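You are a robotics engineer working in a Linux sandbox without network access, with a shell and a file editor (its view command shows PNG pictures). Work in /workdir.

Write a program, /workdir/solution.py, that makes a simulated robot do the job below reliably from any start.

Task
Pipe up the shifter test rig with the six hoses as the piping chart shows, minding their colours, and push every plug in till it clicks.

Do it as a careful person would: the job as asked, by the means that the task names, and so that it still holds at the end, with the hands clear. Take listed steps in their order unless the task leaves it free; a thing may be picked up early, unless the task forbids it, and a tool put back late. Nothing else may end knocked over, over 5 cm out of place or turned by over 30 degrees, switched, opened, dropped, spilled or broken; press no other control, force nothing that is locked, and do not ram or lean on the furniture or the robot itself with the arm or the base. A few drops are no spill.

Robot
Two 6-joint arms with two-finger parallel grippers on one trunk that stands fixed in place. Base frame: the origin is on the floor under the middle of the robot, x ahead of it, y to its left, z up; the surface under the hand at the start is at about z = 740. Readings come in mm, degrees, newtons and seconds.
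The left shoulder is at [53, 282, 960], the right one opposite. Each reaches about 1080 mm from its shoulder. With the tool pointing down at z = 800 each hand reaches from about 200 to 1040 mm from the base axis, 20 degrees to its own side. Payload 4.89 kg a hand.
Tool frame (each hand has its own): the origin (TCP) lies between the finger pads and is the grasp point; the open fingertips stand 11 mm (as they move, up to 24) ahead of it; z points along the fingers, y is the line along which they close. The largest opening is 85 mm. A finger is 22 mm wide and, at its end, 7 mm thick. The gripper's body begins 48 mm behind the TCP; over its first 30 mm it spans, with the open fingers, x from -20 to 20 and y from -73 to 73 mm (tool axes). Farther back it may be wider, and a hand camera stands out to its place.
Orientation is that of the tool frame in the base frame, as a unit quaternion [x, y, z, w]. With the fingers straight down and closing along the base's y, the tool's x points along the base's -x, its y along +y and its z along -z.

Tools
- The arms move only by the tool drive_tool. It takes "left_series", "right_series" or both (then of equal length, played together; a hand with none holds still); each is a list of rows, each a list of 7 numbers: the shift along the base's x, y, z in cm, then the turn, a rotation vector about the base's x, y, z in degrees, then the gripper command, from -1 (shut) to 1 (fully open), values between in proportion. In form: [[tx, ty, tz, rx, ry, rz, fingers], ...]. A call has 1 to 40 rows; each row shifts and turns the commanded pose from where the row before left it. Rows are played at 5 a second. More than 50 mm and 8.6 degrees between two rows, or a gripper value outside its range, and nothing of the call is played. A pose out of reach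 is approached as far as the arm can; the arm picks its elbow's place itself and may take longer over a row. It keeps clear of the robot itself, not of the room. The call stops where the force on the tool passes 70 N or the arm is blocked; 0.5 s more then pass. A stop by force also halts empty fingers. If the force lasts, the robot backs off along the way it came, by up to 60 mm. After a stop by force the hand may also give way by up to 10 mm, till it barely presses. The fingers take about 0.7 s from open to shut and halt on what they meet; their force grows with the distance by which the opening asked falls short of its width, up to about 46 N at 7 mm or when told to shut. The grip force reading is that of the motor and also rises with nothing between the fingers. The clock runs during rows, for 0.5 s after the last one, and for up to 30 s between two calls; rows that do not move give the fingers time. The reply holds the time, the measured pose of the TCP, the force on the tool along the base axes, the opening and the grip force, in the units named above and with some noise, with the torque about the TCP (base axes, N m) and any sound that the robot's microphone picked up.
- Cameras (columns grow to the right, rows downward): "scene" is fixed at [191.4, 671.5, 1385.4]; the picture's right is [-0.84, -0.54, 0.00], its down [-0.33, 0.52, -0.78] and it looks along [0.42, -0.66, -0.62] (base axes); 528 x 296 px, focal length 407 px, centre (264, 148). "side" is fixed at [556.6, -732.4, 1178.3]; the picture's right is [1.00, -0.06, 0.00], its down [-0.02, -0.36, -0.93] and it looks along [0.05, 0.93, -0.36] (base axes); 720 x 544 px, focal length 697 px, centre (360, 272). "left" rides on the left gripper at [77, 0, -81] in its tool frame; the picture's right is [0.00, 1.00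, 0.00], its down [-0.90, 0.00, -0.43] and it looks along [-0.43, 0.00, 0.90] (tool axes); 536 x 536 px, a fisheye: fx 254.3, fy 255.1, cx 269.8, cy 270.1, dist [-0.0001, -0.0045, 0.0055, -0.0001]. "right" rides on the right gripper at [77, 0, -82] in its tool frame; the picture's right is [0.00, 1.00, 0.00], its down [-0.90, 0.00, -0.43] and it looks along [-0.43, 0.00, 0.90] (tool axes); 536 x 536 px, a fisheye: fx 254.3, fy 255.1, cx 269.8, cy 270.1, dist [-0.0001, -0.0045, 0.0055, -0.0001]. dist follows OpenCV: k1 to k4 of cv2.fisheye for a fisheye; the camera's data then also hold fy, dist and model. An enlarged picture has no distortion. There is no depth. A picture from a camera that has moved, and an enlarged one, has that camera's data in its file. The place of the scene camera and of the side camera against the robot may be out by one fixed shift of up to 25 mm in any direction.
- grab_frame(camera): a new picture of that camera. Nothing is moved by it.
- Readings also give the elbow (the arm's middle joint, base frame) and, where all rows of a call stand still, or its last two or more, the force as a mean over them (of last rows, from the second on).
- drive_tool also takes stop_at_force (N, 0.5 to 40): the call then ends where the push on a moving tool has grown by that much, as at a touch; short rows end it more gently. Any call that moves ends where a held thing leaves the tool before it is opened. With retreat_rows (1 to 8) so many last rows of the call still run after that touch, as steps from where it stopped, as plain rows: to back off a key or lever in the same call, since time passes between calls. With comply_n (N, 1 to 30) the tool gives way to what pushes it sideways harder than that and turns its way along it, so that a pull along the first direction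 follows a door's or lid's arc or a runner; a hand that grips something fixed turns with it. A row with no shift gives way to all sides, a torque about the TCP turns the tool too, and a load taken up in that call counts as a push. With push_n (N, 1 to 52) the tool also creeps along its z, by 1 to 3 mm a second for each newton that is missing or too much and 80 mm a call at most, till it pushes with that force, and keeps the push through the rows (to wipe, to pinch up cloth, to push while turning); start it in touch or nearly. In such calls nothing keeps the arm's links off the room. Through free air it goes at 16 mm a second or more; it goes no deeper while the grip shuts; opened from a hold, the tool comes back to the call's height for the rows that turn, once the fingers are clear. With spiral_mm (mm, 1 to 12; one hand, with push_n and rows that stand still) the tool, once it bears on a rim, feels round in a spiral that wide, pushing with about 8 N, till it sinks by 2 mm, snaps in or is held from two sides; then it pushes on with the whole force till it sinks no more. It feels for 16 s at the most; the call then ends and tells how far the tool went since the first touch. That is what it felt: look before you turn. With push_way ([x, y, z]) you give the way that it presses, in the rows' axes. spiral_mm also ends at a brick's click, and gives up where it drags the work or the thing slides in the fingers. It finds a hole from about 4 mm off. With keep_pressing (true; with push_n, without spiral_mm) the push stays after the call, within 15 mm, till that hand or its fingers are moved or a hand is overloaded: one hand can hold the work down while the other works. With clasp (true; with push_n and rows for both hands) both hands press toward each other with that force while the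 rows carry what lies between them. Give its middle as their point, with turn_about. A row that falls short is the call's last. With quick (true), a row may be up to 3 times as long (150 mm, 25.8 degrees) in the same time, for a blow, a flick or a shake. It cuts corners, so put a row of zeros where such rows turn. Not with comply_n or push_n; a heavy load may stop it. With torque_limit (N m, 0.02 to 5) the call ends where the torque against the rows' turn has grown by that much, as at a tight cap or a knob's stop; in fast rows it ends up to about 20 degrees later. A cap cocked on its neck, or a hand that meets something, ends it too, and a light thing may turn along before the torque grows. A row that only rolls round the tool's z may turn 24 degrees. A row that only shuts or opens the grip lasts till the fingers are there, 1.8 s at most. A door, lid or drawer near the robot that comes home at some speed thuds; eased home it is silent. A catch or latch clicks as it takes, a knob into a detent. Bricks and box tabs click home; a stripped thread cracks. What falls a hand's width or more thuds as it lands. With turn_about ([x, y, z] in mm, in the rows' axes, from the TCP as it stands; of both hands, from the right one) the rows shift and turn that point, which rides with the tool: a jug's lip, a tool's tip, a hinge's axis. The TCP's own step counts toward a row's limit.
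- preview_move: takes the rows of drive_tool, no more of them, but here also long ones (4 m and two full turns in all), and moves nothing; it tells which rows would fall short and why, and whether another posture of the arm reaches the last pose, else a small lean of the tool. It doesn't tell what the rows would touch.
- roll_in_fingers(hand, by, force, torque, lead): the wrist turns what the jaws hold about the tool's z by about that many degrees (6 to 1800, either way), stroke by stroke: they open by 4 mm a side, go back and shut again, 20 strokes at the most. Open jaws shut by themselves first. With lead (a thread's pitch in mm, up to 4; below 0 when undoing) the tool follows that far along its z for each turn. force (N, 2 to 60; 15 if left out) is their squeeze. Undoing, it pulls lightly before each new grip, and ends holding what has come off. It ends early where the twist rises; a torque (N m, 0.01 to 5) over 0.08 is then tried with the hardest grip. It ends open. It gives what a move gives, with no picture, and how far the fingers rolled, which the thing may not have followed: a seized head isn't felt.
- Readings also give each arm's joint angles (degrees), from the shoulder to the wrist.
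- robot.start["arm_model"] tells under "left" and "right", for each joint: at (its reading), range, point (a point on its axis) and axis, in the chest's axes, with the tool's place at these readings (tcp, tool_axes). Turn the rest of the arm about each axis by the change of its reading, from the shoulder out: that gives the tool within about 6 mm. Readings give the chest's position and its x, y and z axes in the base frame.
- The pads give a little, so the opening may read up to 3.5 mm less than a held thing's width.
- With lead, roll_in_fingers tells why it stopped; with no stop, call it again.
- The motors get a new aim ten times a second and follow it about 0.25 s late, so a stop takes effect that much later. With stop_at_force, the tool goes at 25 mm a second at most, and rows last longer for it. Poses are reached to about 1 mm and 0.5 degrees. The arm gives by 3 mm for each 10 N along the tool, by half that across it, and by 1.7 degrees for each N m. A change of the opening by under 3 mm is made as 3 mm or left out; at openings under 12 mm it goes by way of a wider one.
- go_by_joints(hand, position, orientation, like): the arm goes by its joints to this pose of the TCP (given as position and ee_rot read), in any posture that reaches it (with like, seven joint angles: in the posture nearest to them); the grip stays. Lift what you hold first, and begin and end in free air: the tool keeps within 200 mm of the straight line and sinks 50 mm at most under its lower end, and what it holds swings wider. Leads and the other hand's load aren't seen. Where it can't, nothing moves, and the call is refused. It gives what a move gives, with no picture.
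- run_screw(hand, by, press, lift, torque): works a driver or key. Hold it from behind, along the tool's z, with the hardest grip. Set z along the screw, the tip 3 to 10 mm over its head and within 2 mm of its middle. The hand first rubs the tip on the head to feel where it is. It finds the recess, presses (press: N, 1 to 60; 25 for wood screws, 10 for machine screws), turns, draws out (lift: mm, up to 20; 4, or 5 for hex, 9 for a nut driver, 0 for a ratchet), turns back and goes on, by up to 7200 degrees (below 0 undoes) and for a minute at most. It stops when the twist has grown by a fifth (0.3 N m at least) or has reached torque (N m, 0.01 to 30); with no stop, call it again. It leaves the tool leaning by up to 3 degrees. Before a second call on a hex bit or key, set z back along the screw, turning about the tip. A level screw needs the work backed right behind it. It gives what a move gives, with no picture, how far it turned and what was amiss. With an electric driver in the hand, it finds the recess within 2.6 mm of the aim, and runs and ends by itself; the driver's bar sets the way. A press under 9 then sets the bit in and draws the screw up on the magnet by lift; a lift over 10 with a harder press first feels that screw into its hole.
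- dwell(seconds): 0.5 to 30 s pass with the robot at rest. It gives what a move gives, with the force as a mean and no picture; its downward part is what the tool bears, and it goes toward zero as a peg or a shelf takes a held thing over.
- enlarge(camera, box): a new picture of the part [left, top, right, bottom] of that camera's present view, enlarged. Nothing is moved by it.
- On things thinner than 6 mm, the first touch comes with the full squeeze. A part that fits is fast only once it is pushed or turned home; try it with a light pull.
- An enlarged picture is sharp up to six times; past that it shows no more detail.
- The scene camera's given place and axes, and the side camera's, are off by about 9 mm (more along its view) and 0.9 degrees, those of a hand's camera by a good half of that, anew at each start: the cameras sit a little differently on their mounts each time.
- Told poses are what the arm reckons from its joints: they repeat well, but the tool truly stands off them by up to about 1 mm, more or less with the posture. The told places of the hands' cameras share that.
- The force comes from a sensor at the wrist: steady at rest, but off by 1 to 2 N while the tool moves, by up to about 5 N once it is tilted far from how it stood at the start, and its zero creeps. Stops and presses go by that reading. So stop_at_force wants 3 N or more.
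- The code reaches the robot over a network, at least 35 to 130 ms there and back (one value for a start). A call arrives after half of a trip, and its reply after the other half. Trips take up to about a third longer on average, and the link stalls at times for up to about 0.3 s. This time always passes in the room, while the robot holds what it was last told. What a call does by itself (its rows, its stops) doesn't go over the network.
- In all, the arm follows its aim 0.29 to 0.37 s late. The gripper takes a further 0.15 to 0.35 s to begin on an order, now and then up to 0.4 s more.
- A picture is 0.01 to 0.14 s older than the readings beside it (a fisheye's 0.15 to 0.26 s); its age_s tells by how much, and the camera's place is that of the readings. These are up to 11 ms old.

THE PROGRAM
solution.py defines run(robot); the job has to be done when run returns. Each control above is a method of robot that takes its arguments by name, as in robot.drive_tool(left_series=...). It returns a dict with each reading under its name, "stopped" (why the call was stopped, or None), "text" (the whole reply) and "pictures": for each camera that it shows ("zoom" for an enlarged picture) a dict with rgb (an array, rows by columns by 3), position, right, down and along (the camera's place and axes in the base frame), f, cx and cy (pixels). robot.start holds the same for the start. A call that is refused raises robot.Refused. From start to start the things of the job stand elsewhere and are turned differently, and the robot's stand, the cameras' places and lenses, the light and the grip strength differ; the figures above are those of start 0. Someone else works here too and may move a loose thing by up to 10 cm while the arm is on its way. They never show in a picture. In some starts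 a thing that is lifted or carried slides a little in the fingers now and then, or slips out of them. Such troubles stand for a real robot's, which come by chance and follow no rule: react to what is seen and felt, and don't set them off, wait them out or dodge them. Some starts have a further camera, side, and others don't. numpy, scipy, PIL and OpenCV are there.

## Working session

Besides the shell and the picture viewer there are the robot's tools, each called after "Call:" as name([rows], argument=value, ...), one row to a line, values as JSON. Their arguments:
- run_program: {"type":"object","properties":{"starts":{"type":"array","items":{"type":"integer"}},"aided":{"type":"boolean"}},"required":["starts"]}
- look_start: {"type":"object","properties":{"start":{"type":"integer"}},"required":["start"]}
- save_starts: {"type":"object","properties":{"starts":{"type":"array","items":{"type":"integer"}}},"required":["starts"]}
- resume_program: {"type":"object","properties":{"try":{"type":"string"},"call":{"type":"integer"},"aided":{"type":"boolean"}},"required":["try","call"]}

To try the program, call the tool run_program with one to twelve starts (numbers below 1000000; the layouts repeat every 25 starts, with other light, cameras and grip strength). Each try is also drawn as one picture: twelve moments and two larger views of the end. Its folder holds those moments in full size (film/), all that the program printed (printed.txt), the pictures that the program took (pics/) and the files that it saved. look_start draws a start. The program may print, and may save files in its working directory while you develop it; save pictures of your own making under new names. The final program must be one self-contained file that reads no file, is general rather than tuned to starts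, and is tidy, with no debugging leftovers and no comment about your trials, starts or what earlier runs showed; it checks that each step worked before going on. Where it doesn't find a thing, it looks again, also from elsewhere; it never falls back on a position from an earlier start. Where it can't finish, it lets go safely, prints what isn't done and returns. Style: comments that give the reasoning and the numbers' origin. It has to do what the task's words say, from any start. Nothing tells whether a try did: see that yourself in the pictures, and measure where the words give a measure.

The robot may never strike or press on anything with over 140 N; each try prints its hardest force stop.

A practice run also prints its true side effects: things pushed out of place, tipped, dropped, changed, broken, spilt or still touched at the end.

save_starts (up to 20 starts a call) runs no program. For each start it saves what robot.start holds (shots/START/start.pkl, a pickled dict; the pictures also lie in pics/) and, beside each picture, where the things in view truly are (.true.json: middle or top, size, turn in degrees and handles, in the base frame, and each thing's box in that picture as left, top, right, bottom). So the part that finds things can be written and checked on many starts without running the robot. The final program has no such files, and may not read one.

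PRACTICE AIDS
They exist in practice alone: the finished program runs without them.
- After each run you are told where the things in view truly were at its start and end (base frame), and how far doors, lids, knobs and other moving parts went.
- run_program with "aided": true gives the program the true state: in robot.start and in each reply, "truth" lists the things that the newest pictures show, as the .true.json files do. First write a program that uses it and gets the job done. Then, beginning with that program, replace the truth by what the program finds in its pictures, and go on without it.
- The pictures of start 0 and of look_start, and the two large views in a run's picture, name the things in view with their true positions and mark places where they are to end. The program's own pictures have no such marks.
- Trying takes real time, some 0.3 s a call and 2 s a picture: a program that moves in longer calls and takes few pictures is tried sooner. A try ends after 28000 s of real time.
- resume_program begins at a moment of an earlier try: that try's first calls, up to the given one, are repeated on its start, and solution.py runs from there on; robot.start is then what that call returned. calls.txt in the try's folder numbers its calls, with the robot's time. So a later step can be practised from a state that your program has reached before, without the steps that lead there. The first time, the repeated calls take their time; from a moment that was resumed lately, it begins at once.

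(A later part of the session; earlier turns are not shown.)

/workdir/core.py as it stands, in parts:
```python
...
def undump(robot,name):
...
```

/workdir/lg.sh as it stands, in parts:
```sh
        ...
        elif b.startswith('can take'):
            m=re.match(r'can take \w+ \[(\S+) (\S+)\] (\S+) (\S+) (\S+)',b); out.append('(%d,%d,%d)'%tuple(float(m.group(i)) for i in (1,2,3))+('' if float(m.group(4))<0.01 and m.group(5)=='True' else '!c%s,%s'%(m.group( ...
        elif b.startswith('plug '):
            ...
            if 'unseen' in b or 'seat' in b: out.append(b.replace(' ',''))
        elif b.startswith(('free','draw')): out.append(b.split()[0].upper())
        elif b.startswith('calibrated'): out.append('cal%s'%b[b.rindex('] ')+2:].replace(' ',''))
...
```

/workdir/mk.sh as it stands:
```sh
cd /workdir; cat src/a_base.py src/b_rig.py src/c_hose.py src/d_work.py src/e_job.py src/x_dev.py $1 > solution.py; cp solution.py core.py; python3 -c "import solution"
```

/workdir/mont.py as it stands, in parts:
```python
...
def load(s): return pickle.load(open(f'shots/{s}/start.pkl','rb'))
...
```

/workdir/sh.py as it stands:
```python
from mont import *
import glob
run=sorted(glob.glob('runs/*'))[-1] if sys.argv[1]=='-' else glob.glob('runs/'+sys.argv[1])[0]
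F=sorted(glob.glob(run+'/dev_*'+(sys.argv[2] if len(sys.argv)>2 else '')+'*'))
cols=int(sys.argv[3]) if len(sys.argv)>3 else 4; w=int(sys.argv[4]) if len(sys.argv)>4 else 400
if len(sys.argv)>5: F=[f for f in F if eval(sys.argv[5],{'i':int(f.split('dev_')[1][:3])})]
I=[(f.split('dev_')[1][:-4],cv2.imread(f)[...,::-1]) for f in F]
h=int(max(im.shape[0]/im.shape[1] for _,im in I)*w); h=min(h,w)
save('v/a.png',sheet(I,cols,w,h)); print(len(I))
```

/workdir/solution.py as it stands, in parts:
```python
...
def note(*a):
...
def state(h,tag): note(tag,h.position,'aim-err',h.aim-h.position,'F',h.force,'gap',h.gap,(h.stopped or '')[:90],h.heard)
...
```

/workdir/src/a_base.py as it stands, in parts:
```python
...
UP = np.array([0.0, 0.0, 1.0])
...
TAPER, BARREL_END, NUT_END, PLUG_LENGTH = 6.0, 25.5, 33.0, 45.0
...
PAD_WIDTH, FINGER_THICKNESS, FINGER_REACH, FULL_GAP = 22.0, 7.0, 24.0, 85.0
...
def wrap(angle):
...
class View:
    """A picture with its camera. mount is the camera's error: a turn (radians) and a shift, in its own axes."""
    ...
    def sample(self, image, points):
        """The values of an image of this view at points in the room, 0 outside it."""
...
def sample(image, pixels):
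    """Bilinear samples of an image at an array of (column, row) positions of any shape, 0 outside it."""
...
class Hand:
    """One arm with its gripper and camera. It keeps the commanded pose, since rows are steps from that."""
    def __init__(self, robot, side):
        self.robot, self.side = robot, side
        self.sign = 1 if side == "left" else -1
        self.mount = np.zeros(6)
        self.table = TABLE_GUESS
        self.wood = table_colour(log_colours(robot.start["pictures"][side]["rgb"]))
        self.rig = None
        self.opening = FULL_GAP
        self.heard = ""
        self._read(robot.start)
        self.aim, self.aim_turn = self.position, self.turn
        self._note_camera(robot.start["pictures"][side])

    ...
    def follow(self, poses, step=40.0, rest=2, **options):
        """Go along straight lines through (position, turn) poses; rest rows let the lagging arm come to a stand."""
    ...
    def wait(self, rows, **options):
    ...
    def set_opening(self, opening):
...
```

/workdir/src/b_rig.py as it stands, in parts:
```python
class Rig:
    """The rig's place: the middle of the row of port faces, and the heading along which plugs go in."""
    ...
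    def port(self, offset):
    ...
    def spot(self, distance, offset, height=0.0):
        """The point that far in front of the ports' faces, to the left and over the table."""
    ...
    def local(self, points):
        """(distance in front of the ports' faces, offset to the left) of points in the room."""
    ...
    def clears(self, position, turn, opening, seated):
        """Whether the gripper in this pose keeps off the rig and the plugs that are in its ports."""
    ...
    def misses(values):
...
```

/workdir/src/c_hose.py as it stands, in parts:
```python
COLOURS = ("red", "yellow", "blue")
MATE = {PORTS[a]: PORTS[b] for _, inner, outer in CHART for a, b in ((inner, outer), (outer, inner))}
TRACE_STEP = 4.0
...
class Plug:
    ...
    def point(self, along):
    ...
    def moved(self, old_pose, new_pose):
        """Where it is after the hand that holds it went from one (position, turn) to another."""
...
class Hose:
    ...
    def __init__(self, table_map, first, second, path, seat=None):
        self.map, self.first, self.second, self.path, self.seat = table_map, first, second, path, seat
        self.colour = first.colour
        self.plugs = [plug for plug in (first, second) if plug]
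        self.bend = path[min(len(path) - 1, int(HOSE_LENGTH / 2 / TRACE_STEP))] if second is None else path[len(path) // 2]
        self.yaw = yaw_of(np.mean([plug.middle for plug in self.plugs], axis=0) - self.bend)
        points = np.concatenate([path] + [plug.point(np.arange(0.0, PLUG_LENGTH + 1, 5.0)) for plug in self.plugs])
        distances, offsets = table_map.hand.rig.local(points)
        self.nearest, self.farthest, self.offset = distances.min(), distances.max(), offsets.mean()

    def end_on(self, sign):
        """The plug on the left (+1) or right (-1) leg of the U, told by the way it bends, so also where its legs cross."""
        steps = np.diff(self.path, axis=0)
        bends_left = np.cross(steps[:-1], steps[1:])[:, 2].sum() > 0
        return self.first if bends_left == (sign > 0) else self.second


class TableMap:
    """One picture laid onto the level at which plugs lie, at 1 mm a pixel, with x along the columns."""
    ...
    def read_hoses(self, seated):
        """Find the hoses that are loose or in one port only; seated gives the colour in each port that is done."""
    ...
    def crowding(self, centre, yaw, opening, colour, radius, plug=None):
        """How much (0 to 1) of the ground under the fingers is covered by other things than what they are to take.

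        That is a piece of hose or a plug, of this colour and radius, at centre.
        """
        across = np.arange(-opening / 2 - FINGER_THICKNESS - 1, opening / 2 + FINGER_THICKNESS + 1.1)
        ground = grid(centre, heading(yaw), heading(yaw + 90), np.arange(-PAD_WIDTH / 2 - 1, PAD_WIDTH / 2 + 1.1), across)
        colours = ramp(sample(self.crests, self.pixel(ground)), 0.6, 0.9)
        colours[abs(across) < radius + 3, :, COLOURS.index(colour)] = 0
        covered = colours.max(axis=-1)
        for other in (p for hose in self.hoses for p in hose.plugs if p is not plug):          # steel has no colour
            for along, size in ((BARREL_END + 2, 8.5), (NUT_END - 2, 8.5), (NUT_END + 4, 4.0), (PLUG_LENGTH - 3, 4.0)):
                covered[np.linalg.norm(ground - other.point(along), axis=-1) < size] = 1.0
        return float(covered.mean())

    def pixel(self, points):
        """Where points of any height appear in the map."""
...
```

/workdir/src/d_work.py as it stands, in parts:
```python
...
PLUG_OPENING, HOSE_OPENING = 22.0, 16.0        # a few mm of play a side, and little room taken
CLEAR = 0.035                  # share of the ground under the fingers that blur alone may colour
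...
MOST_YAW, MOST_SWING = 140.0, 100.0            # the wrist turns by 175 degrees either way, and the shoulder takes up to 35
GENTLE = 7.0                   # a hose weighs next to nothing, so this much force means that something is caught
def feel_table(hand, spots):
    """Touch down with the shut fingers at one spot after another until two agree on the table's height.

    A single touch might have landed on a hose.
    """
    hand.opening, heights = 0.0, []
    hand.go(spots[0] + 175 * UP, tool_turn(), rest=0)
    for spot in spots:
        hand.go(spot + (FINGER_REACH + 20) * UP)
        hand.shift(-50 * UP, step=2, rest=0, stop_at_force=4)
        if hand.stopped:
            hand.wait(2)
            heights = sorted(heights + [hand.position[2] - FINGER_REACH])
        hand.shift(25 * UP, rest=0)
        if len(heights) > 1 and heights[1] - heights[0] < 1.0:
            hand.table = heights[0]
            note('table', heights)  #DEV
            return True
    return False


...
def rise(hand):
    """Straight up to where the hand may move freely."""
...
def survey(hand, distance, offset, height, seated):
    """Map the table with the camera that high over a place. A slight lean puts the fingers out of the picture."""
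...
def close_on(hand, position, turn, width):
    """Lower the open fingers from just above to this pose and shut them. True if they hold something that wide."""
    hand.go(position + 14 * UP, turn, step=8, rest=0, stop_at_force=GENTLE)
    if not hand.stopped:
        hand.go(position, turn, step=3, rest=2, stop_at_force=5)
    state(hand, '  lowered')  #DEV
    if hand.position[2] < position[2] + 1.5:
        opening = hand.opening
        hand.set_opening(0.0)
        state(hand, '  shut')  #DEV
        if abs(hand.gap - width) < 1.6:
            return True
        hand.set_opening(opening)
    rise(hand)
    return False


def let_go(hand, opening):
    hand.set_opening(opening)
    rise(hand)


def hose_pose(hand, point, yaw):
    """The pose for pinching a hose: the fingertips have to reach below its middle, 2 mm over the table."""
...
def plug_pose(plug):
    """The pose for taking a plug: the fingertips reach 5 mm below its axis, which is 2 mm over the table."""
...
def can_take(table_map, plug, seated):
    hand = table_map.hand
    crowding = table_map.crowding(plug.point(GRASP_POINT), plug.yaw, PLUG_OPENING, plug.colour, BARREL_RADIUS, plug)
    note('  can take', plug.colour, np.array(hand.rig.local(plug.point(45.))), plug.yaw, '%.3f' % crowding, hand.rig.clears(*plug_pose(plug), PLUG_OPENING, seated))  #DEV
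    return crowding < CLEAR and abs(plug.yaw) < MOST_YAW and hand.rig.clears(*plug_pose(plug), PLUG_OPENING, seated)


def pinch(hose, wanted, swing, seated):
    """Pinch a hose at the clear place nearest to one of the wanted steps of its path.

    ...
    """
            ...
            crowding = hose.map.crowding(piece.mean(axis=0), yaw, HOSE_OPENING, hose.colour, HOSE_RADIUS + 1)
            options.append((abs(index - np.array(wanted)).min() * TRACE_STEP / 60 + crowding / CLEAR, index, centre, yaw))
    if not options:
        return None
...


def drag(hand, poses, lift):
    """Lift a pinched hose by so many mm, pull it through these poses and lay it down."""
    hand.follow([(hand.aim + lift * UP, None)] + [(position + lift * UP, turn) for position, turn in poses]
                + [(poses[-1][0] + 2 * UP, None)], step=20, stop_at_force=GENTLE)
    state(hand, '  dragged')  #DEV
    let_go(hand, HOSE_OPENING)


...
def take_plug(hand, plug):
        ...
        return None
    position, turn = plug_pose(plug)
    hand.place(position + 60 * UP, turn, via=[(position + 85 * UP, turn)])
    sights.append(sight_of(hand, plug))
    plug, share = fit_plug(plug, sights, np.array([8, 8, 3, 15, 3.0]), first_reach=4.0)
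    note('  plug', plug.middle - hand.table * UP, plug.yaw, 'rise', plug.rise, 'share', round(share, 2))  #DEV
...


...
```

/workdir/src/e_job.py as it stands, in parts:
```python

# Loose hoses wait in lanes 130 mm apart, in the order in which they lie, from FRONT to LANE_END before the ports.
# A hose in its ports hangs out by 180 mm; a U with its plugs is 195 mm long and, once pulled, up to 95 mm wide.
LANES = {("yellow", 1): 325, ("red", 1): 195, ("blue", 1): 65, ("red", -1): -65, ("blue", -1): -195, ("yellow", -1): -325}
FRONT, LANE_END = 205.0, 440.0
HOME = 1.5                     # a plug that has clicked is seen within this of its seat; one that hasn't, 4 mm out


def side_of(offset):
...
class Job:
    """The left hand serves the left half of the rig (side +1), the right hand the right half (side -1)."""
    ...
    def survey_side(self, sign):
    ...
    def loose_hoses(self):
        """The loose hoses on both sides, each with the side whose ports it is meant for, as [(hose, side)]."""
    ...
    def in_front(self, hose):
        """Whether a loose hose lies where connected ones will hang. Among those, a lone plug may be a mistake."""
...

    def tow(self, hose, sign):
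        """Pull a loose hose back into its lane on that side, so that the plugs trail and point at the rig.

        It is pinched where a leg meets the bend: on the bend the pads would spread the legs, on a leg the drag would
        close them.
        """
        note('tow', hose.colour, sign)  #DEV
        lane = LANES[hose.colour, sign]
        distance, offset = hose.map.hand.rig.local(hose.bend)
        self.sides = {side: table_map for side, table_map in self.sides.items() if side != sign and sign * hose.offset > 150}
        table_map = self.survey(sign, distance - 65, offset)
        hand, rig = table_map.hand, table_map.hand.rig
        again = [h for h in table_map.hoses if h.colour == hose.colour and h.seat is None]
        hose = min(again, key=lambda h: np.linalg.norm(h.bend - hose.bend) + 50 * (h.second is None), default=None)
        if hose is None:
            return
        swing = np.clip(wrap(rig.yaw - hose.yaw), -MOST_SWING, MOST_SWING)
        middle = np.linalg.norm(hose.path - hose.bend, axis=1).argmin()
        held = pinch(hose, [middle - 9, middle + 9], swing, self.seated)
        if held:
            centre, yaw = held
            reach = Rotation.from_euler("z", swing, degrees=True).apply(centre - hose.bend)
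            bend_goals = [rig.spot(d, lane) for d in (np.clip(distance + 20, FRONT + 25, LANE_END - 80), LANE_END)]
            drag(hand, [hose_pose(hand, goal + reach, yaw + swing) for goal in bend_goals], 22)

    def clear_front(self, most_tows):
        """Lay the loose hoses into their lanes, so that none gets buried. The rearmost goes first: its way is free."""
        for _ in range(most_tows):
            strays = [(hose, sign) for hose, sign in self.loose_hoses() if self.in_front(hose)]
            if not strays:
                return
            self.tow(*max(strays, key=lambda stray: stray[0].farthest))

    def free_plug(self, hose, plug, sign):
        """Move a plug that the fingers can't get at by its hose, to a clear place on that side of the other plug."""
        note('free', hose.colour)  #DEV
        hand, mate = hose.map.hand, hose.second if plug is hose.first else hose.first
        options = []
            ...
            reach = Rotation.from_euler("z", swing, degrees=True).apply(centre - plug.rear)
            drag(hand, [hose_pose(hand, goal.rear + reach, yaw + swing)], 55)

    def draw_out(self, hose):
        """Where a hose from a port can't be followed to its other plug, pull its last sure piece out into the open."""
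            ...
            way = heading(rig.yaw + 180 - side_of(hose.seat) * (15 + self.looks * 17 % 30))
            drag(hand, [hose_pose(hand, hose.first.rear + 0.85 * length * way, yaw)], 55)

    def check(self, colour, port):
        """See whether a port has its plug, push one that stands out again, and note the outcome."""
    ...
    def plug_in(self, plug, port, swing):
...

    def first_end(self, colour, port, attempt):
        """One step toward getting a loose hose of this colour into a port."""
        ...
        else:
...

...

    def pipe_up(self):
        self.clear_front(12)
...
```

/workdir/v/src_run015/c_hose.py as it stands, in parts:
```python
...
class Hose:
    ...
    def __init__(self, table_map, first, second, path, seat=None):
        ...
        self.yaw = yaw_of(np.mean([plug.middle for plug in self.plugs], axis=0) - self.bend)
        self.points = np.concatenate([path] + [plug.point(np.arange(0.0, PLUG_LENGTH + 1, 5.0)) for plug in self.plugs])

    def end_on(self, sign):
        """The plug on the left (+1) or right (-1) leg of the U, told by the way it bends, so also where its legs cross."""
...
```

View /workdir/v/a.png

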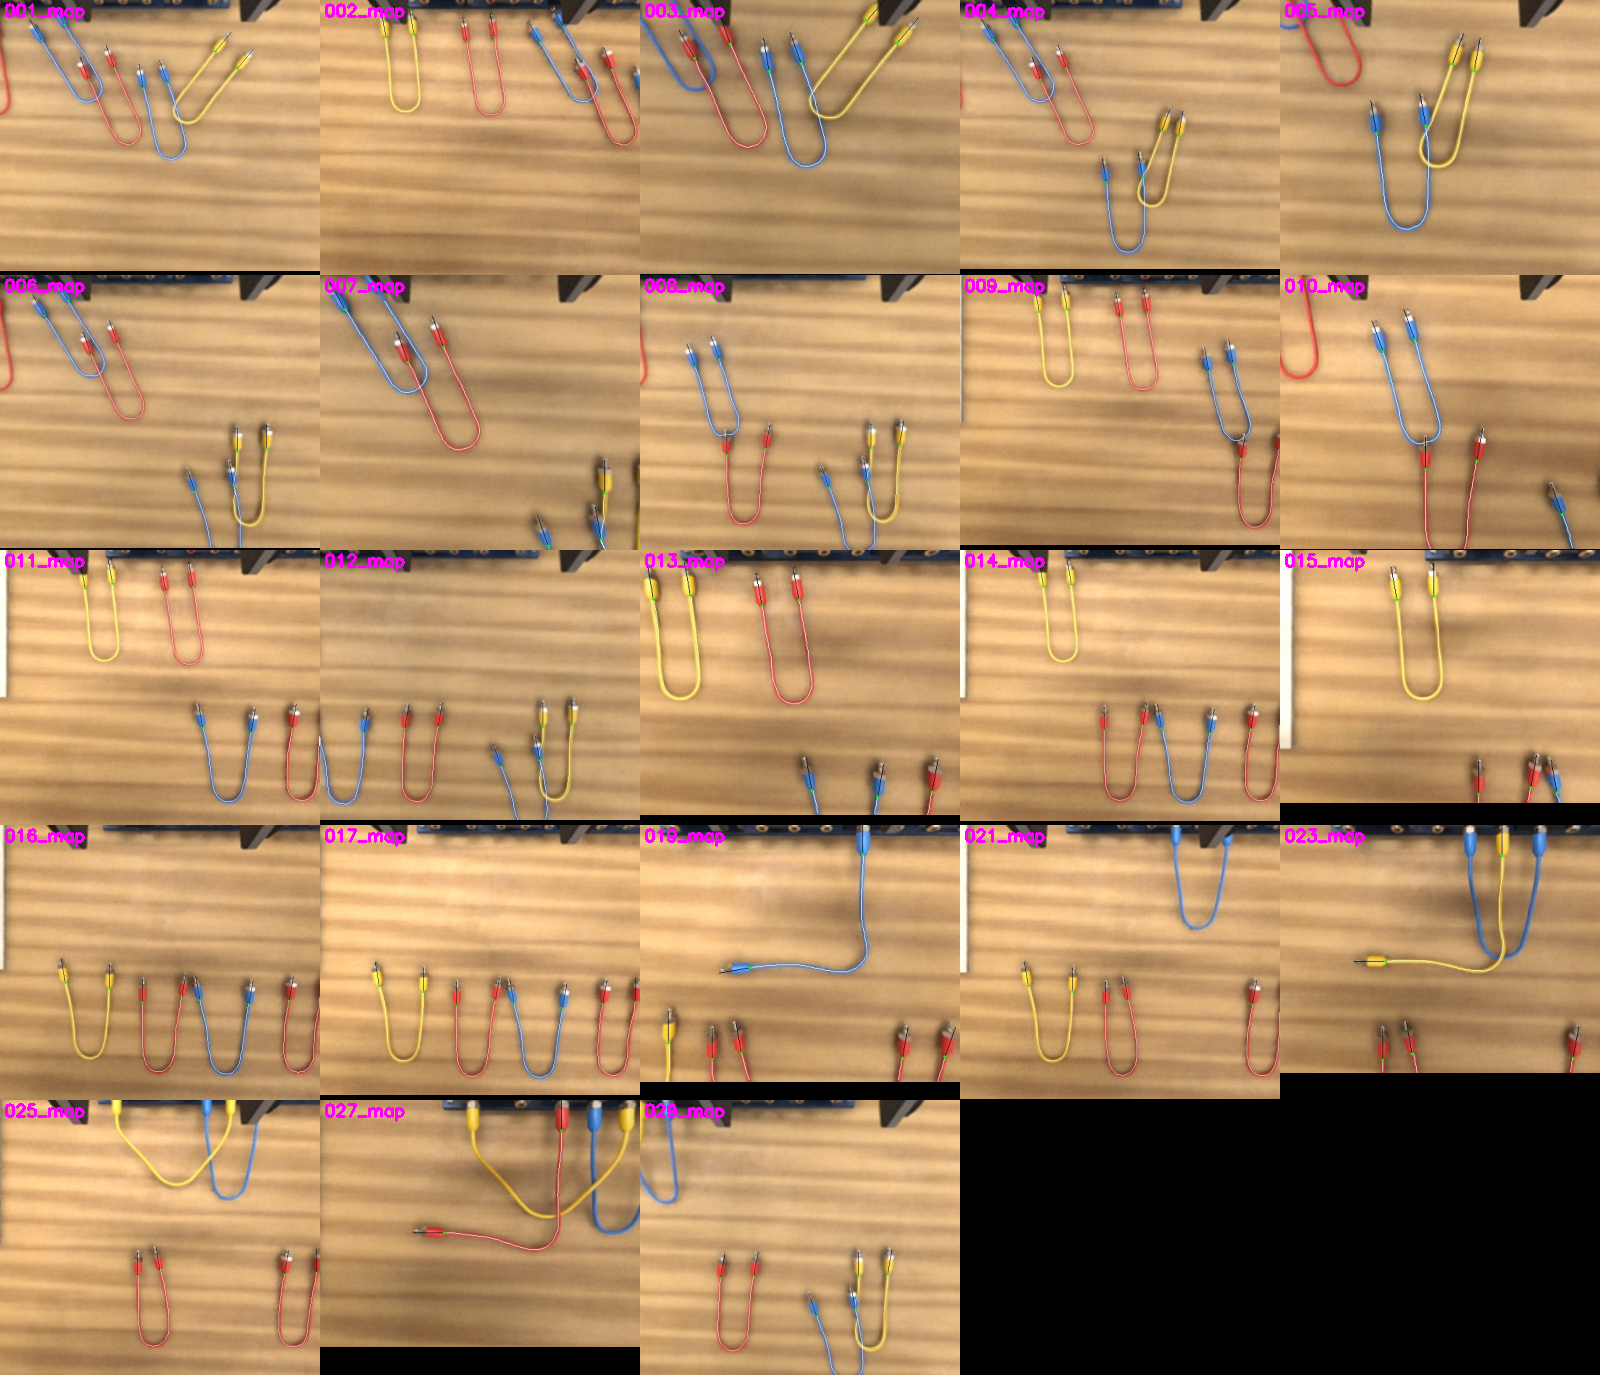

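```bash
cd /workdir; python3 - <<'E'
def sub(path, old, new):
    s=open(path).read(); assert s.count(old)==1,(path,old,s.count(old)); open(path,'w').write(s.replace(old,new))
A='src/a_base.py'; B='src/b_rig.py'; D='src/d_work.py'; C='src/c_hose.py'; J='src/e_job.py'
sub(D,'''            hand.wait(2)
            heights =''','''            heights =''')
sub(A,'''        self.opening = FULL_GAP
        self.heard = ""
''','''        self.opening = FULL_GAP
        self.misses = []           # where it has failed to take hold since it last succeeded
''')
sub(D,'''        if abs(hand.gap - width) < 1.6:
            return True
        hand.set_opening(opening)
    rise(hand)
    return False
''','''        if abs(hand.gap - width) < 1.6:
            hand.misses.clear()
            return True
        hand.set_opening(opening)
    hand.misses.append(position)
    rise(hand)
    return False


def misses_near(hand, position, radius):
    return sum(np.linalg.norm((miss - position)[:2]) < radius for miss in hand.misses)
''')
sub(D,'''    return crowding < CLEAR and abs(plug.yaw) < MOST_YAW and hand.rig.clears(*plug_pose(plug), PLUG_OPENING, seated)
''','''    position, turn = plug_pose(plug)
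    return (crowding < CLEAR and abs(plug.yaw) < MOST_YAW and misses_near(hand, position, 8.0) < 2
            and hand.rig.clears(position, turn, PLUG_OPENING, seated))
''')
sub(D,'''            options.append((abs(index - np.array(wanted)).min() * TRACE_STEP / 60 + crowding / CLEAR, index, centre, yaw))
''','''            detour = abs(index - np.array(wanted)).min() * TRACE_STEP
            options.append((detour / 60 + crowding / CLEAR + misses_near(hand, centre, 18.0), index, centre, yaw))
''')
sub(D,'''def drag(hand, poses, lift):
    """Lift a pinched hose by so many mm, pull it through these poses and lay it down."""
    hand.follow([(hand.aim + lift * UP, None)] + [(position + lift * UP, turn) for position, turn in poses]
                + [(poses[-1][0] + 2 * UP, None)], step=20, stop_at_force=GENTLE)
''','''def drag(hand, poses, lifts):
    """Lift a pinched hose, pull it through these poses, each so many mm higher, and lay it down."""
    way = [(position + lift * UP, turn) for (position, turn), lift in zip(poses, lifts)]
    hand.follow([(hand.aim + lifts[0] * UP, None), *way, (poses[-1][0] + 2 * UP, None)], step=20, stop_at_force=GENTLE)
''')
sub(C,'''        for other in (p for hose in self.hoses for p in hose.plugs if p is not plug):          # steel has no colour
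            for along, size in ((BARREL_END + 2, 8.5), (NUT_END - 2, 8.5), (NUT_END + 4, 4.0), (PLUG_LENGTH - 3, 4.0)):
                covered[np.linalg.norm(ground - other.point(along), axis=-1) < size] = 1.0
''','''        # A plug stops a finger that only grazes it, and at its height the finger is 3 mm thicker than at the tip.
        for other in (p for hose in self.hoses for p in hose.plugs if p is not plug):
            for along, size in ((7, 7.5), (13, 7.5), (19, 7.5), (25, 8.5), (30, 8.5), (37, 3.5), (42, 3.5)):
                covered[np.linalg.norm(ground - other.point(along), axis=-1) < size + 3] = 5.0
''')
sub(C,'''        points = np.concatenate([path] + [plug.point(np.arange(0.0, PLUG_LENGTH + 1, 5.0)) for plug in self.plugs])
        distances, offsets = table_map.hand.rig.local(points)
''','''        self.points = np.concatenate([path] + [plug.point(np.arange(0.0, PLUG_LENGTH + 1, 5.0)) for plug in self.plugs])
        distances, offsets = table_map.hand.rig.local(self.points)
''')
sub(C,'''    def end_on(self, sign):''','''    def overlaps(self):
        """Whether it lies over, under or against another hose."""
        return any(np.linalg.norm(self.points[:, None] - other.points, axis=-1).min() < 7.0
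                   for other in self.map.hoses if other is not self)

    def end_on(self, sign):''')
sub(J,'''# Loose hoses wait in lanes 130 mm apart''','''# Loose hoses wait in lanes 145 mm apart''')
sub(J,'''up to 95 mm wide.
LANES = {("yellow", 1): 325, ("red", 1): 195, ("blue", 1): 65, ("red", -1): -65, ("blue", -1): -195, ("yellow", -1): -325}''','''up to 110 mm wide.
LANES = {("yellow", 1): 362, ("red", 1): 217, ("blue", 1): 72, ("red", -1): -72, ("blue", -1): -217, ("yellow", -1): -362}''')
sub(J,'''            bend_goals = [rig.spot(d, lane) for d in (np.clip(distance + 20, FRONT + 25, LANE_END - 80), LANE_END)]
            drag(hand, [hose_pose(hand, goal + reach, yaw + swing) for goal in bend_goals], 22)
''','''            if hose.overlaps():        # its plugs would hook the other hose, so it is lifted off and draped down
                distances, lifts = (LANE_END - 150, LANE_END - 50, LANE_END), (HIGH, HIGH / 2, 22)
            else:
                distances, lifts = (np.clip(distance + 20, FRONT + 25, LANE_END - 80), LANE_END), (22, 22)
            drag(hand, [hose_pose(hand, rig.spot(d, lane) + reach, yaw + swing) for d in distances], lifts)
''')
sub(J,'yaw + swing)], 55)','yaw + swing)], [55])'); sub(J,'way, yaw)], 55)','way, yaw)], [55])')
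sub(J,'FRONT, LANE_END = 205.0, 440.0\n','FRONT, LANE_END = 205.0, 440.0\nHIGH = 190.0\n')
E
cat > src/x_exp.py <<'E'

def resumed(robot,state,seated={}):
    H=undump(robot,state); job=Job(robot); job.hands={1:H['left'],-1:H['right']}; job.active=-1; job.seated=dict(seated); return job
def run(robot):
    job=resumed(robot,'/workdir/runs/016_start7/state_303.pkl')
    job.clear_front(8)
E
sh mk.sh src/x_exp.py
```

```text
(no output)
```

Call:
resume_program(try="runs/016_start7", call=43)

```text
start 7: the program ran to its end; ended at 343 s after 93 calls; force stops 0; side effects: none; picture: runs/018_start7/film.png
truly, at the start (base frame, mm): blue hose middle [633.0, 36.0, 743.0]; blue hose plug middle [703.0, 109.0, 747.0], turned -59.0 degrees; blue hose plug middle [729.0, 65.0, 747.0], turned -58.0 degrees; blue hose middle [529.0, -132.0, 745.0]; blue hose plug middle [618.0, -86.0, 747.0], turned -77.0 degrees; blue hose plug middle [627.0, -127.0, 748.0], turned -70.0 degrees; red hose middle [613.0, 196.0, 743.0]; red hose plug middle [705.0, 238.0, 747.0], turned -81.0 degrees; red hose plug middle [714.0, 186.0, 747.0], turned -81.0 degrees; red hose middle [555.0, -43.0, 745.0]; red hose plug middle [633.0, 21.0, 748.0], turned -65.0 degrees; red hose plug middle [655.0, -28.0, 747.0], turned -67.0 degrees; yellow hose middle [620.0, 353.0, 743.0]; yellow hose plug middle [715.0, 388.0, 747.0], turned -85.0 degrees; yellow hose plug middle [719.0, 336.0, 747.0], turned -85.0 degrees; yellow hose middle [589.0, -198.0, 746.0]
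truly, at the end (base frame, mm): blue hose middle [357.0, 114.0, 744.0]; blue hose plug middle [451.0, 143.0, 747.0], turned -93.0 degrees; blue hose plug middle [456.0, 67.0, 747.0], turned -101.0 degrees; blue hose middle [358.0, -182.0, 744.0]; blue hose plug middle [454.0, -179.0, 747.0], turned -106.0 degrees; blue hose plug middle [453.0, -218.0, 747.0], turned -97.0 degrees; red hose middle [355.0, 260.0, 744.0]; red hose plug middle [448.0, 292.0, 747.0], turned -91.0 degrees; red hose plug middle [457.0, 219.0, 747.0], turned -98.0 degrees; red hose middle [359.0, -43.0, 744.0]; red hose plug middle [450.0, -64.0, 747.0], turned -117.0 degrees; red hose plug middle [452.0, -83.0, 747.0], turned -104.0 degrees; yellow hose middle [385.0, 415.0, 744.0]; yellow hose plug middle [487.0, 456.0, 747.0], turned -82.0 degrees; yellow hose plug middle [477.0, 378.0, 747.0], turned -91.0 degrees; yellow hose middle [372.0, -316.0, 744.0]
```

```bash
cd /workdir; sh lg.sh 018; python3 sh.py 018_start7 map 5 320
```

```text
== runs/018_start7
| 79 Tb-1 p0.0 | 124 Tr-1 p0.0 | 175 Ty-1 p0.0 | 220 Tr1 p0.0 | 260 Ty1 p0.0 | 296 Tb1 p0.0
343 
16
```

View /workdir/v/a.png

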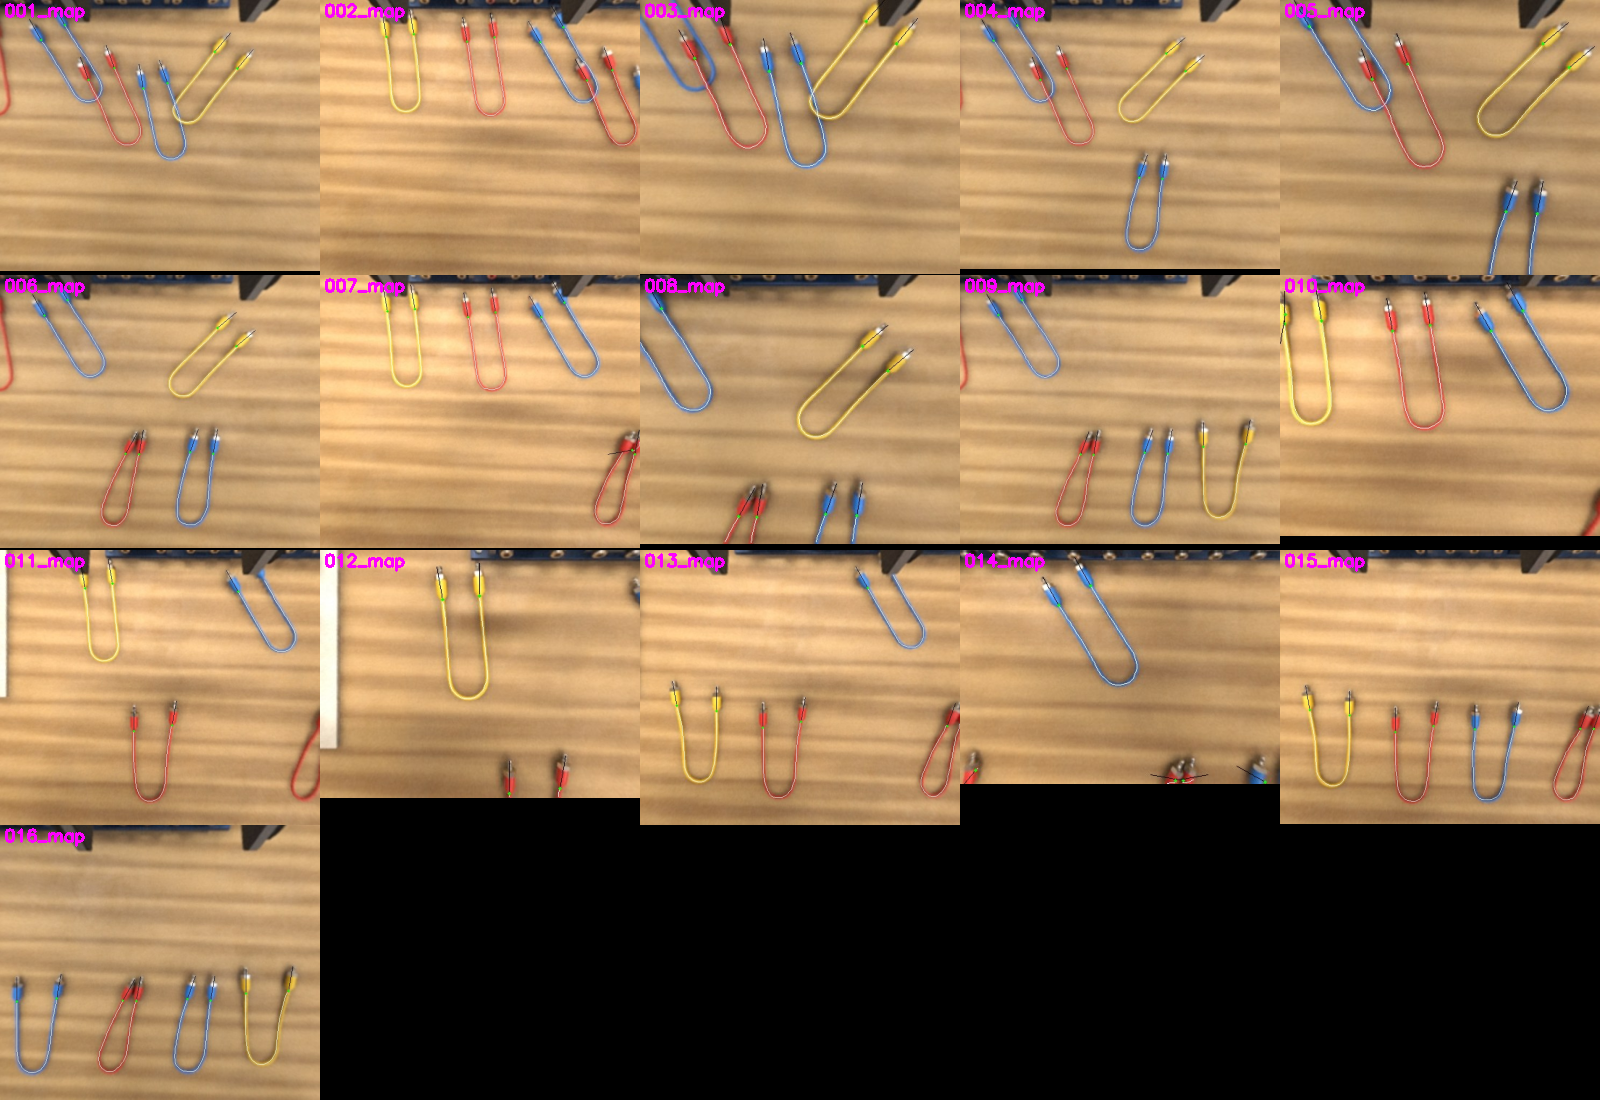

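```bash
cd /workdir; python3 - <<'E'
def sub(path, old, new):
    s=open(path).read(); assert s.count(old)==1,(path,old,s.count(old)); open(path,'w').write(s.replace(old,new))
def between(path,a,b,new):
    s=open(path).read(); i=s.index(a); j=s.index(b,i); open(path,'w').write(s[:i]+new+s[j:])
A='src/a_base.py'; B='src/b_rig.py'; D='src/d_work.py'; C='src/c_hose.py'; J='src/e_job.py'
between(C,'    def overlaps(self):','    def end_on','''    def overlaps(self):
        """Whether a hose of another colour crosses or touches it. Hoses of one colour never lie side by side."""
        others = np.delete(self.map.crests, COLOURS.index(self.colour), axis=-1).max(axis=-1)
        points = np.concatenate([self.path] + [plug.point(np.arange(0.0, 19.0, 3.0)) for plug in self.plugs])
        return sample(cv2.dilate(others, np.ones((7, 7), np.uint8)), self.map.pixel(points)).max() > 0.9

    def is_neat(self):
        """Whether it lies as an open U with both plugs toward the rig. Any other shape may get a twist when carried."""
        rig = self.map.hand.rig
        if self.second is None or self.overlaps() or any(abs(wrap(plug.yaw - rig.yaw)) > 48 for plug in self.plugs):
            return False
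        return 0 < (self.end_on(1).middle - self.end_on(-1).middle) @ rig.left < 150

''')
sub(C,'''        self.points = np.concatenate([path] + [plug.point(np.arange(0.0, PLUG_LENGTH + 1, 5.0)) for plug in self.plugs])
        distances, offsets = table_map.hand.rig.local(self.points)
''','''        distances, offsets = table_map.hand.rig.local([*path, *(plug.point(PLUG_LENGTH) for plug in self.plugs)])
''')
sub(J,'HIGH = 190.0\n','')
between(J,'    def tow(self','    def free_plug','''    def tow(self, hose, sign):
        """Bring a loose hose into its lane on that side, so that the plugs trail and point at the rig. True if it was moved."""
        note('tow', hose.colour, sign)  #DEV
        distance, offset = hose.map.hand.rig.local(hose.bend)
        self.sides = {side: table_map for side, table_map in self.sides.items() if side != sign and sign * hose.offset > 150}
        table_map = self.survey(sign, distance - 65, offset)
        hand, rig = table_map.hand, table_map.hand.rig
        again = [h for h in table_map.hoses if h.colour == hose.colour and h.seat is None and len(h.path) > 25]
        hose = min(again, key=lambda h: np.linalg.norm(h.bend - hose.bend) + 50 * (h.second is None), default=None)
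        if hose is None:
            return False
        middle = np.linalg.norm(hose.path - hose.bend, axis=1).argmin()
        if hose.is_neat() and distance < LANE_END - 100:
            # Pulled along the table. Held on the bend its legs would spread, on a leg they would close.
            wanted, way = [middle - 9, middle + 9], [(np.clip(distance + 20, FRONT + 25, LANE_END - 80), 22), (LANE_END, 22)]
        else:
            # Lifted by the bend until it hangs, which frees it of other hoses and restores its shape, and draped down.
            wanted, way = [middle], [(LANE_END - 150, 190), (LANE_END - 50, 95), (LANE_END, 22)]
            note('  high', hose.overlaps())  #DEV
        swing = np.clip(wrap(rig.yaw - hose.yaw), -MOST_SWING, MOST_SWING)
        held = pinch(hose, wanted, swing, self.seated)
        if held:
            centre, yaw = held
            reach = Rotation.from_euler("z", swing, degrees=True).apply(centre - hose.bend)
            drag(hand, [(rig.spot(d, LANES[hose.colour, sign]) + reach, lift) for d, lift in way], yaw + swing)
        return bool(held)

    def clear_front(self, most_tows):
        """Lay the loose hoses into their lanes, so that none gets buried. The rearmost goes first: its way is free."""
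        failures = 0
        for _ in range(most_tows):
            strays = sorted((pair for pair in self.loose_hoses() if self.in_front(pair[0])), key=lambda pair: -pair[0].farthest)
            if not strays:
                return
            failures = 0 if self.tow(*strays[failures % len(strays)]) else failures + 1

''')
sub(J,'drag(hand, [hose_pose(hand, goal.rear + reach, yaw + swing)], [55])','drag(hand, [(goal.rear + reach, 55)], yaw + swing)')
sub(J,'drag(hand, [hose_pose(hand, hose.first.rear + 0.85 * length * way, yaw)], [55])','drag(hand, [(hose.first.rear + 0.85 * length * way, 55)], yaw)')
between(D,'def drag(','    state(hand','''def drag(hand, way, yaw):
    """Lift a pinched hose, take it along [(point on the table, mm above it)] with the hand turned to yaw, and lay it down."""
    poses = [(hand.aim + way[0][1] * UP, None)]
    for point, lift in way + [(way[-1][0], 2.0)]:
        position, turn = hose_pose(hand, point, yaw)
        poses.append((position + lift * UP, turn))
    hand.follow(poses, step=20, stop_at_force=GENTLE)
''')
between(J,'    def first_end','    def pipe_up','''    def first_end(self, colour, port, tidy):
        """One step toward getting a loose hose of this colour into a port. With tidy, disorder is put right first."""
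        sign = side_of(port)
        table_map = self.survey_side(sign)
        whole = [h for h in table_map.hoses if h.colour == colour and h.seat is None and h.second]
        hose = max(whole, key=lambda h: sign * h.offset, default=None)
        if tidy and any(self.in_front(h) for h in table_map.hoses):
            self.clear_front(3)
        elif hose is None or sign * hose.offset < -40:         # it may be partly hidden, or on the other side
            self.sides.pop(-sign, None)
            hose = max((h for h, _ in self.loose_hoses() if h.colour == colour), key=lambda h: sign * h.offset, default=None)
            if hose is not None:
                self.tow(hose, sign)
        elif tidy and not hose.is_neat():
            self.tow(hose, sign)
        elif can_take(table_map, hose.end_on(-sign), self.seated):
            self.plug_in(hose.end_on(-sign), port, sign * 70)
        else:
            self.free_plug(hose, hose.end_on(-sign), -sign)

    def second_end(self, port, tidy):
        """One step toward getting the free plug of the hose that hangs in this port's mate into this port."""
        seat = MATE[port]
        sign, outward = side_of(port), side_of(port - seat)
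        for distance, height in ((120, 270), (170, 350)):      # close by, where the plug tends to roll, then more widely
            table_map = self.survey(sign, distance, seat + 90 * outward, height)
            hose = next((h for h in table_map.hoses if h.seat == seat), None)
            if hose is not None and hose.second is not None:
                break
        if tidy and any(self.in_front(h) for h in table_map.hoses):
            self.clear_front(2)
        elif hose is None or hose.second is None:
            self.check(self.seated[seat], seat)
            if hose is not None and seat in self.seated:
                self.draw_out(hose)
        elif can_take(table_map, hose.second, self.seated):
            self.plug_in(hose.second, port, 0)
        else:
            self.free_plug(hose, hose.second, outward)

    def connect(self, colour, inner, outer):
        """Every step begins with a new look, so whatever slipped or was moved is simply found where it now is."""
        for attempt in range(12):
            tidy = attempt % 4 < 3                             # disorder that won't go away must not hold up the job
            empty = [port for port in (inner, outer) if port not in self.seated]
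            note('connect', colour, inner, outer, 'empty', empty)  #DEV
            if len(empty) == 2:
                self.first_end(colour, inner, tidy)
            elif empty:
                self.second_end(empty[0], tidy)
            else:
                return

''')
E
sed -i "s/elif b.startswith(('free','draw'))/elif b.startswith(('free','draw','high'))/; s/float(m.group(4))<0.01/float(m.group(4))<0.001/" lg.sh
sh mk.sh; cat > t13.py <<'E'
# overlap / neat test on the maps of earlier runs
import sys,glob,json,pickle,numpy as np,cv2
from solution import *
class R: pass
def load_pic(f):
    p=json.load(open(f[:-4]+'.json')); p['rgb']=cv2.imread(f)[...,::-1].copy(); return p
def hands_of(run):
    D=pickle.load(open(sorted(glob.glob(run+'/state_*.pkl'))[0],'rb')); H={}
    for s,d in D.items():
        h=H[s]=Hand.__new__(Hand); h.side=s; h.sign=1 if s=='left' else -1
        h.mount,h.table,h.wood,r,h.opening,h.lens,h.camera_offset,h.camera_axes=d; h.rig=Rig(*r); h.misses=[]
    return H
def make_map(h,f,seated={}):
    v=View(load_pic(f),h.mount); rig=h.rig; distance,offset=rig.local(v.position); height=v.position[2]-h.table
    corners=[rig.spot(max(distance+a*height,-25),offset+b*height) for a in (-0.66,0.8) for b in (-0.85,0.85)]
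    M=TableMap(v,h,np.min(corners,axis=0).round(),np.max(corners,axis=0).round()); M.read_hoses(seated); return M
if __name__=='__main__':
  for run in sorted(glob.glob('runs/016*')):
    H=hands_of(run); out=[]
    for f in sorted(glob.glob(run+'/pics/*_left.png')+glob.glob(run+'/pics/*_right.png'))[2:19]:
        M=make_map(H['left' if 'left' in f else 'right'],f); s=''
        for h in M.hoses:
            if not h.second: continue
            pts=lambda x: np.concatenate([x.path]+[p.point(np.arange(0,46,5.)) for p in x.plugs])
            g=min([np.linalg.norm(pts(h)[:,None]-pts(o),axis=-1).min() for o in M.hoses if o.colour!=h.colour],default=99)
            o=h.overlaps(); s+=h.colour[0] if (o and g<8) else '.' if (not o and g>4) else '[%s%d%s]'%(h.colour[0],g,'+' if o else '-')
        out.append(s)
    print(run,' '.join(out))
E
python3 t13.py
```

```text
runs/016_start10 [r1-].[b1-] [r1-][r1-].[b1-]b .. [r0-].[b0-] ..[b79+] [r0-][r1-].[b0-] r.[b0-][b1-] [r2-][b2-]. .[r2-]..[b2-] [r0-].[b0-]. r[b1-] .... .... . .... . ....
runs/016_start18 ... .[r0-]y. .. ... y. .... ... ... .... .. ... ... . ... . .... ....
runs/016_start5 [r2-]..b [r1-][r2-][y2-]b . [r1-]..b [r1-]b [r1-].[b1-]. [r1-]..[b1-] [r1-][b1-] .r.[b1-] .[b1-]. .. .[b0-]. . .[r1-].[b1-] . [r1-].[b1-]. .[r1-].[b1-]
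runs/016_start7 [r2-]ybb .[r2-].b .yb [r1-]yb[b0-] yb [r1-]yb [r1-] [r2-]y[b2-][b0-] ..[b1-] [b2-] ... .y .. ... . ... ....
runs/016_start8 ... .[r0-]. . ... [r0-].. [r0-]. [r1-].. ... [r0-] .[r0-]. ... [r1-] .[r1-].[b1-] ..[b2-]. [r1-]. ... ....
runs/016_start9 [r0-].bb rr[y0-]bb . .r.bb b .... .... . .... .. .... .... . ... . ... ...
```

```bash
cd /workdir; cat > t14.py <<'E'
from t13 import *
rows=[]
for run in sorted(glob.glob('runs/016*')):
    H=hands_of(run)
    for f in sorted(glob.glob(run+'/pics/*_left.png')+glob.glob(run+'/pics/*_right.png'))[2:19]:
        M=make_map(H['left' if 'left' in f else 'right'],f)
        for h in M.hoses:
            if not h.second: continue
            pts=lambda x: np.concatenate([x.path]+[p.point(np.arange(0,46,5.)) for p in x.plugs])
            g=min([np.linalg.norm(pts(h)[:,None]-pts(o),axis=-1).min() for o in M.hoses if o.colour!=h.colour],default=99)
            others=np.delete(M.crests,COLOURS.index(h.colour),axis=-1).max(axis=-1)
            P=np.concatenate([h.path]+[p.point(np.arange(0,a,3.)) for p in h.plugs for a in (19,)])
            dist=ndimage.distance_transform_edt(others<0.9).astype(np.float32)
            q=M.pixel(P); ok=np.all((q>1)&(q<np.array(dist.shape[::-1])-2),axis=1)
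            rows.append((g,sample(dist,q[ok]).min()))
rows=np.array(rows)
print('overlapping',np.sort(rows[rows[:,0]<4,1]).round().astype(int))
print('near',rows[(rows[:,0]>=4)&(rows[:,0]<15)].round().tolist())
print('apart',np.sort(rows[rows[:,0]>=15,1]).round().astype(int)[:60])
E
python3 t14.py
```

```text
overlapping [ 0  0  0  0  0  0  0  0  0  0  0  0  0  0  0  0  0  1  1  1  1  1  1  1
  1  1  2  2  3  3  3  3  4  4  4  4  4  5  5  5  5  5  5  5  5  5  5  5
  6  6  6  6  6  6  6  6  7  7  7  7  7  7  7  7  7  7  7  7  7  7  7  7
  7  7  8  8  8  8  8  8  8  8  8  8  9 10 11 11 11 11 12 12 14 14 14 15
 16 22 23]
near [[6.0, 6.0], [6.0, 5.0], [8.0, 18.0], [8.0, 17.0], [8.0, 17.0], [8.0, 17.0], [10.0, 9.0], [10.0, 9.0], [9.0, 9.0], [9.0, 8.0], [11.0, 10.0], [11.0, 9.0], [9.0, 8.0], [9.0, 9.0], [10.0, 18.0], [10.0, 18.0], [10.0, 18.0], [10.0, 19.0]]
apart [ 0  5  6  6  6  7  7 10 10 11 11 11 11 11 11 11 11 11 11 11 11 12 12 12
 12 12 12 12 12 12 12 13 13 13 13 13 13 13 13 13 13 13 13 13 13 13 13 13
 13 14 14 14 14 14 15 15 20 21 21 22]
```

```bash
cd /workdir; python3 - <<'E'
def sub(path, old, new):
    s=open(path).read(); assert s.count(old)==1,(path,old,s.count(old)); open(path,'w').write(s.replace(old,new))
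def between(path,a,b,new):
    s=open(path).read(); i=s.index(a); j=s.index(b,i); open(path,'w').write(s[:i]+new+s[j:])
C='src/c_hose.py'; J='src/e_job.py'
between(C,'        others = np.delete(self.map.crests','    def is_neat','''        return any(np.linalg.norm(self.points[:, None] - other.points, axis=-1).min() < 7.0
                   for other in self.map.hoses if other.colour != self.colour)

''')
sub(C,'''        distances, offsets = table_map.hand.rig.local([*path, *(plug.point(PLUG_LENGTH) for plug in self.plugs)])
''','''        self.points = np.concatenate([path] + [plug.point(np.arange(0.0, PLUG_LENGTH + 1, 5.0)) for plug in self.plugs])
        distances, offsets = table_map.hand.rig.local(self.points)
''')
sub(J,"if hose.is_neat() and distance < LANE_END - 100:","if hose.is_neat() and distance < LANE_END - 100 and not self.seated:")
E
sh mk.sh
```

```text
(no output)
```

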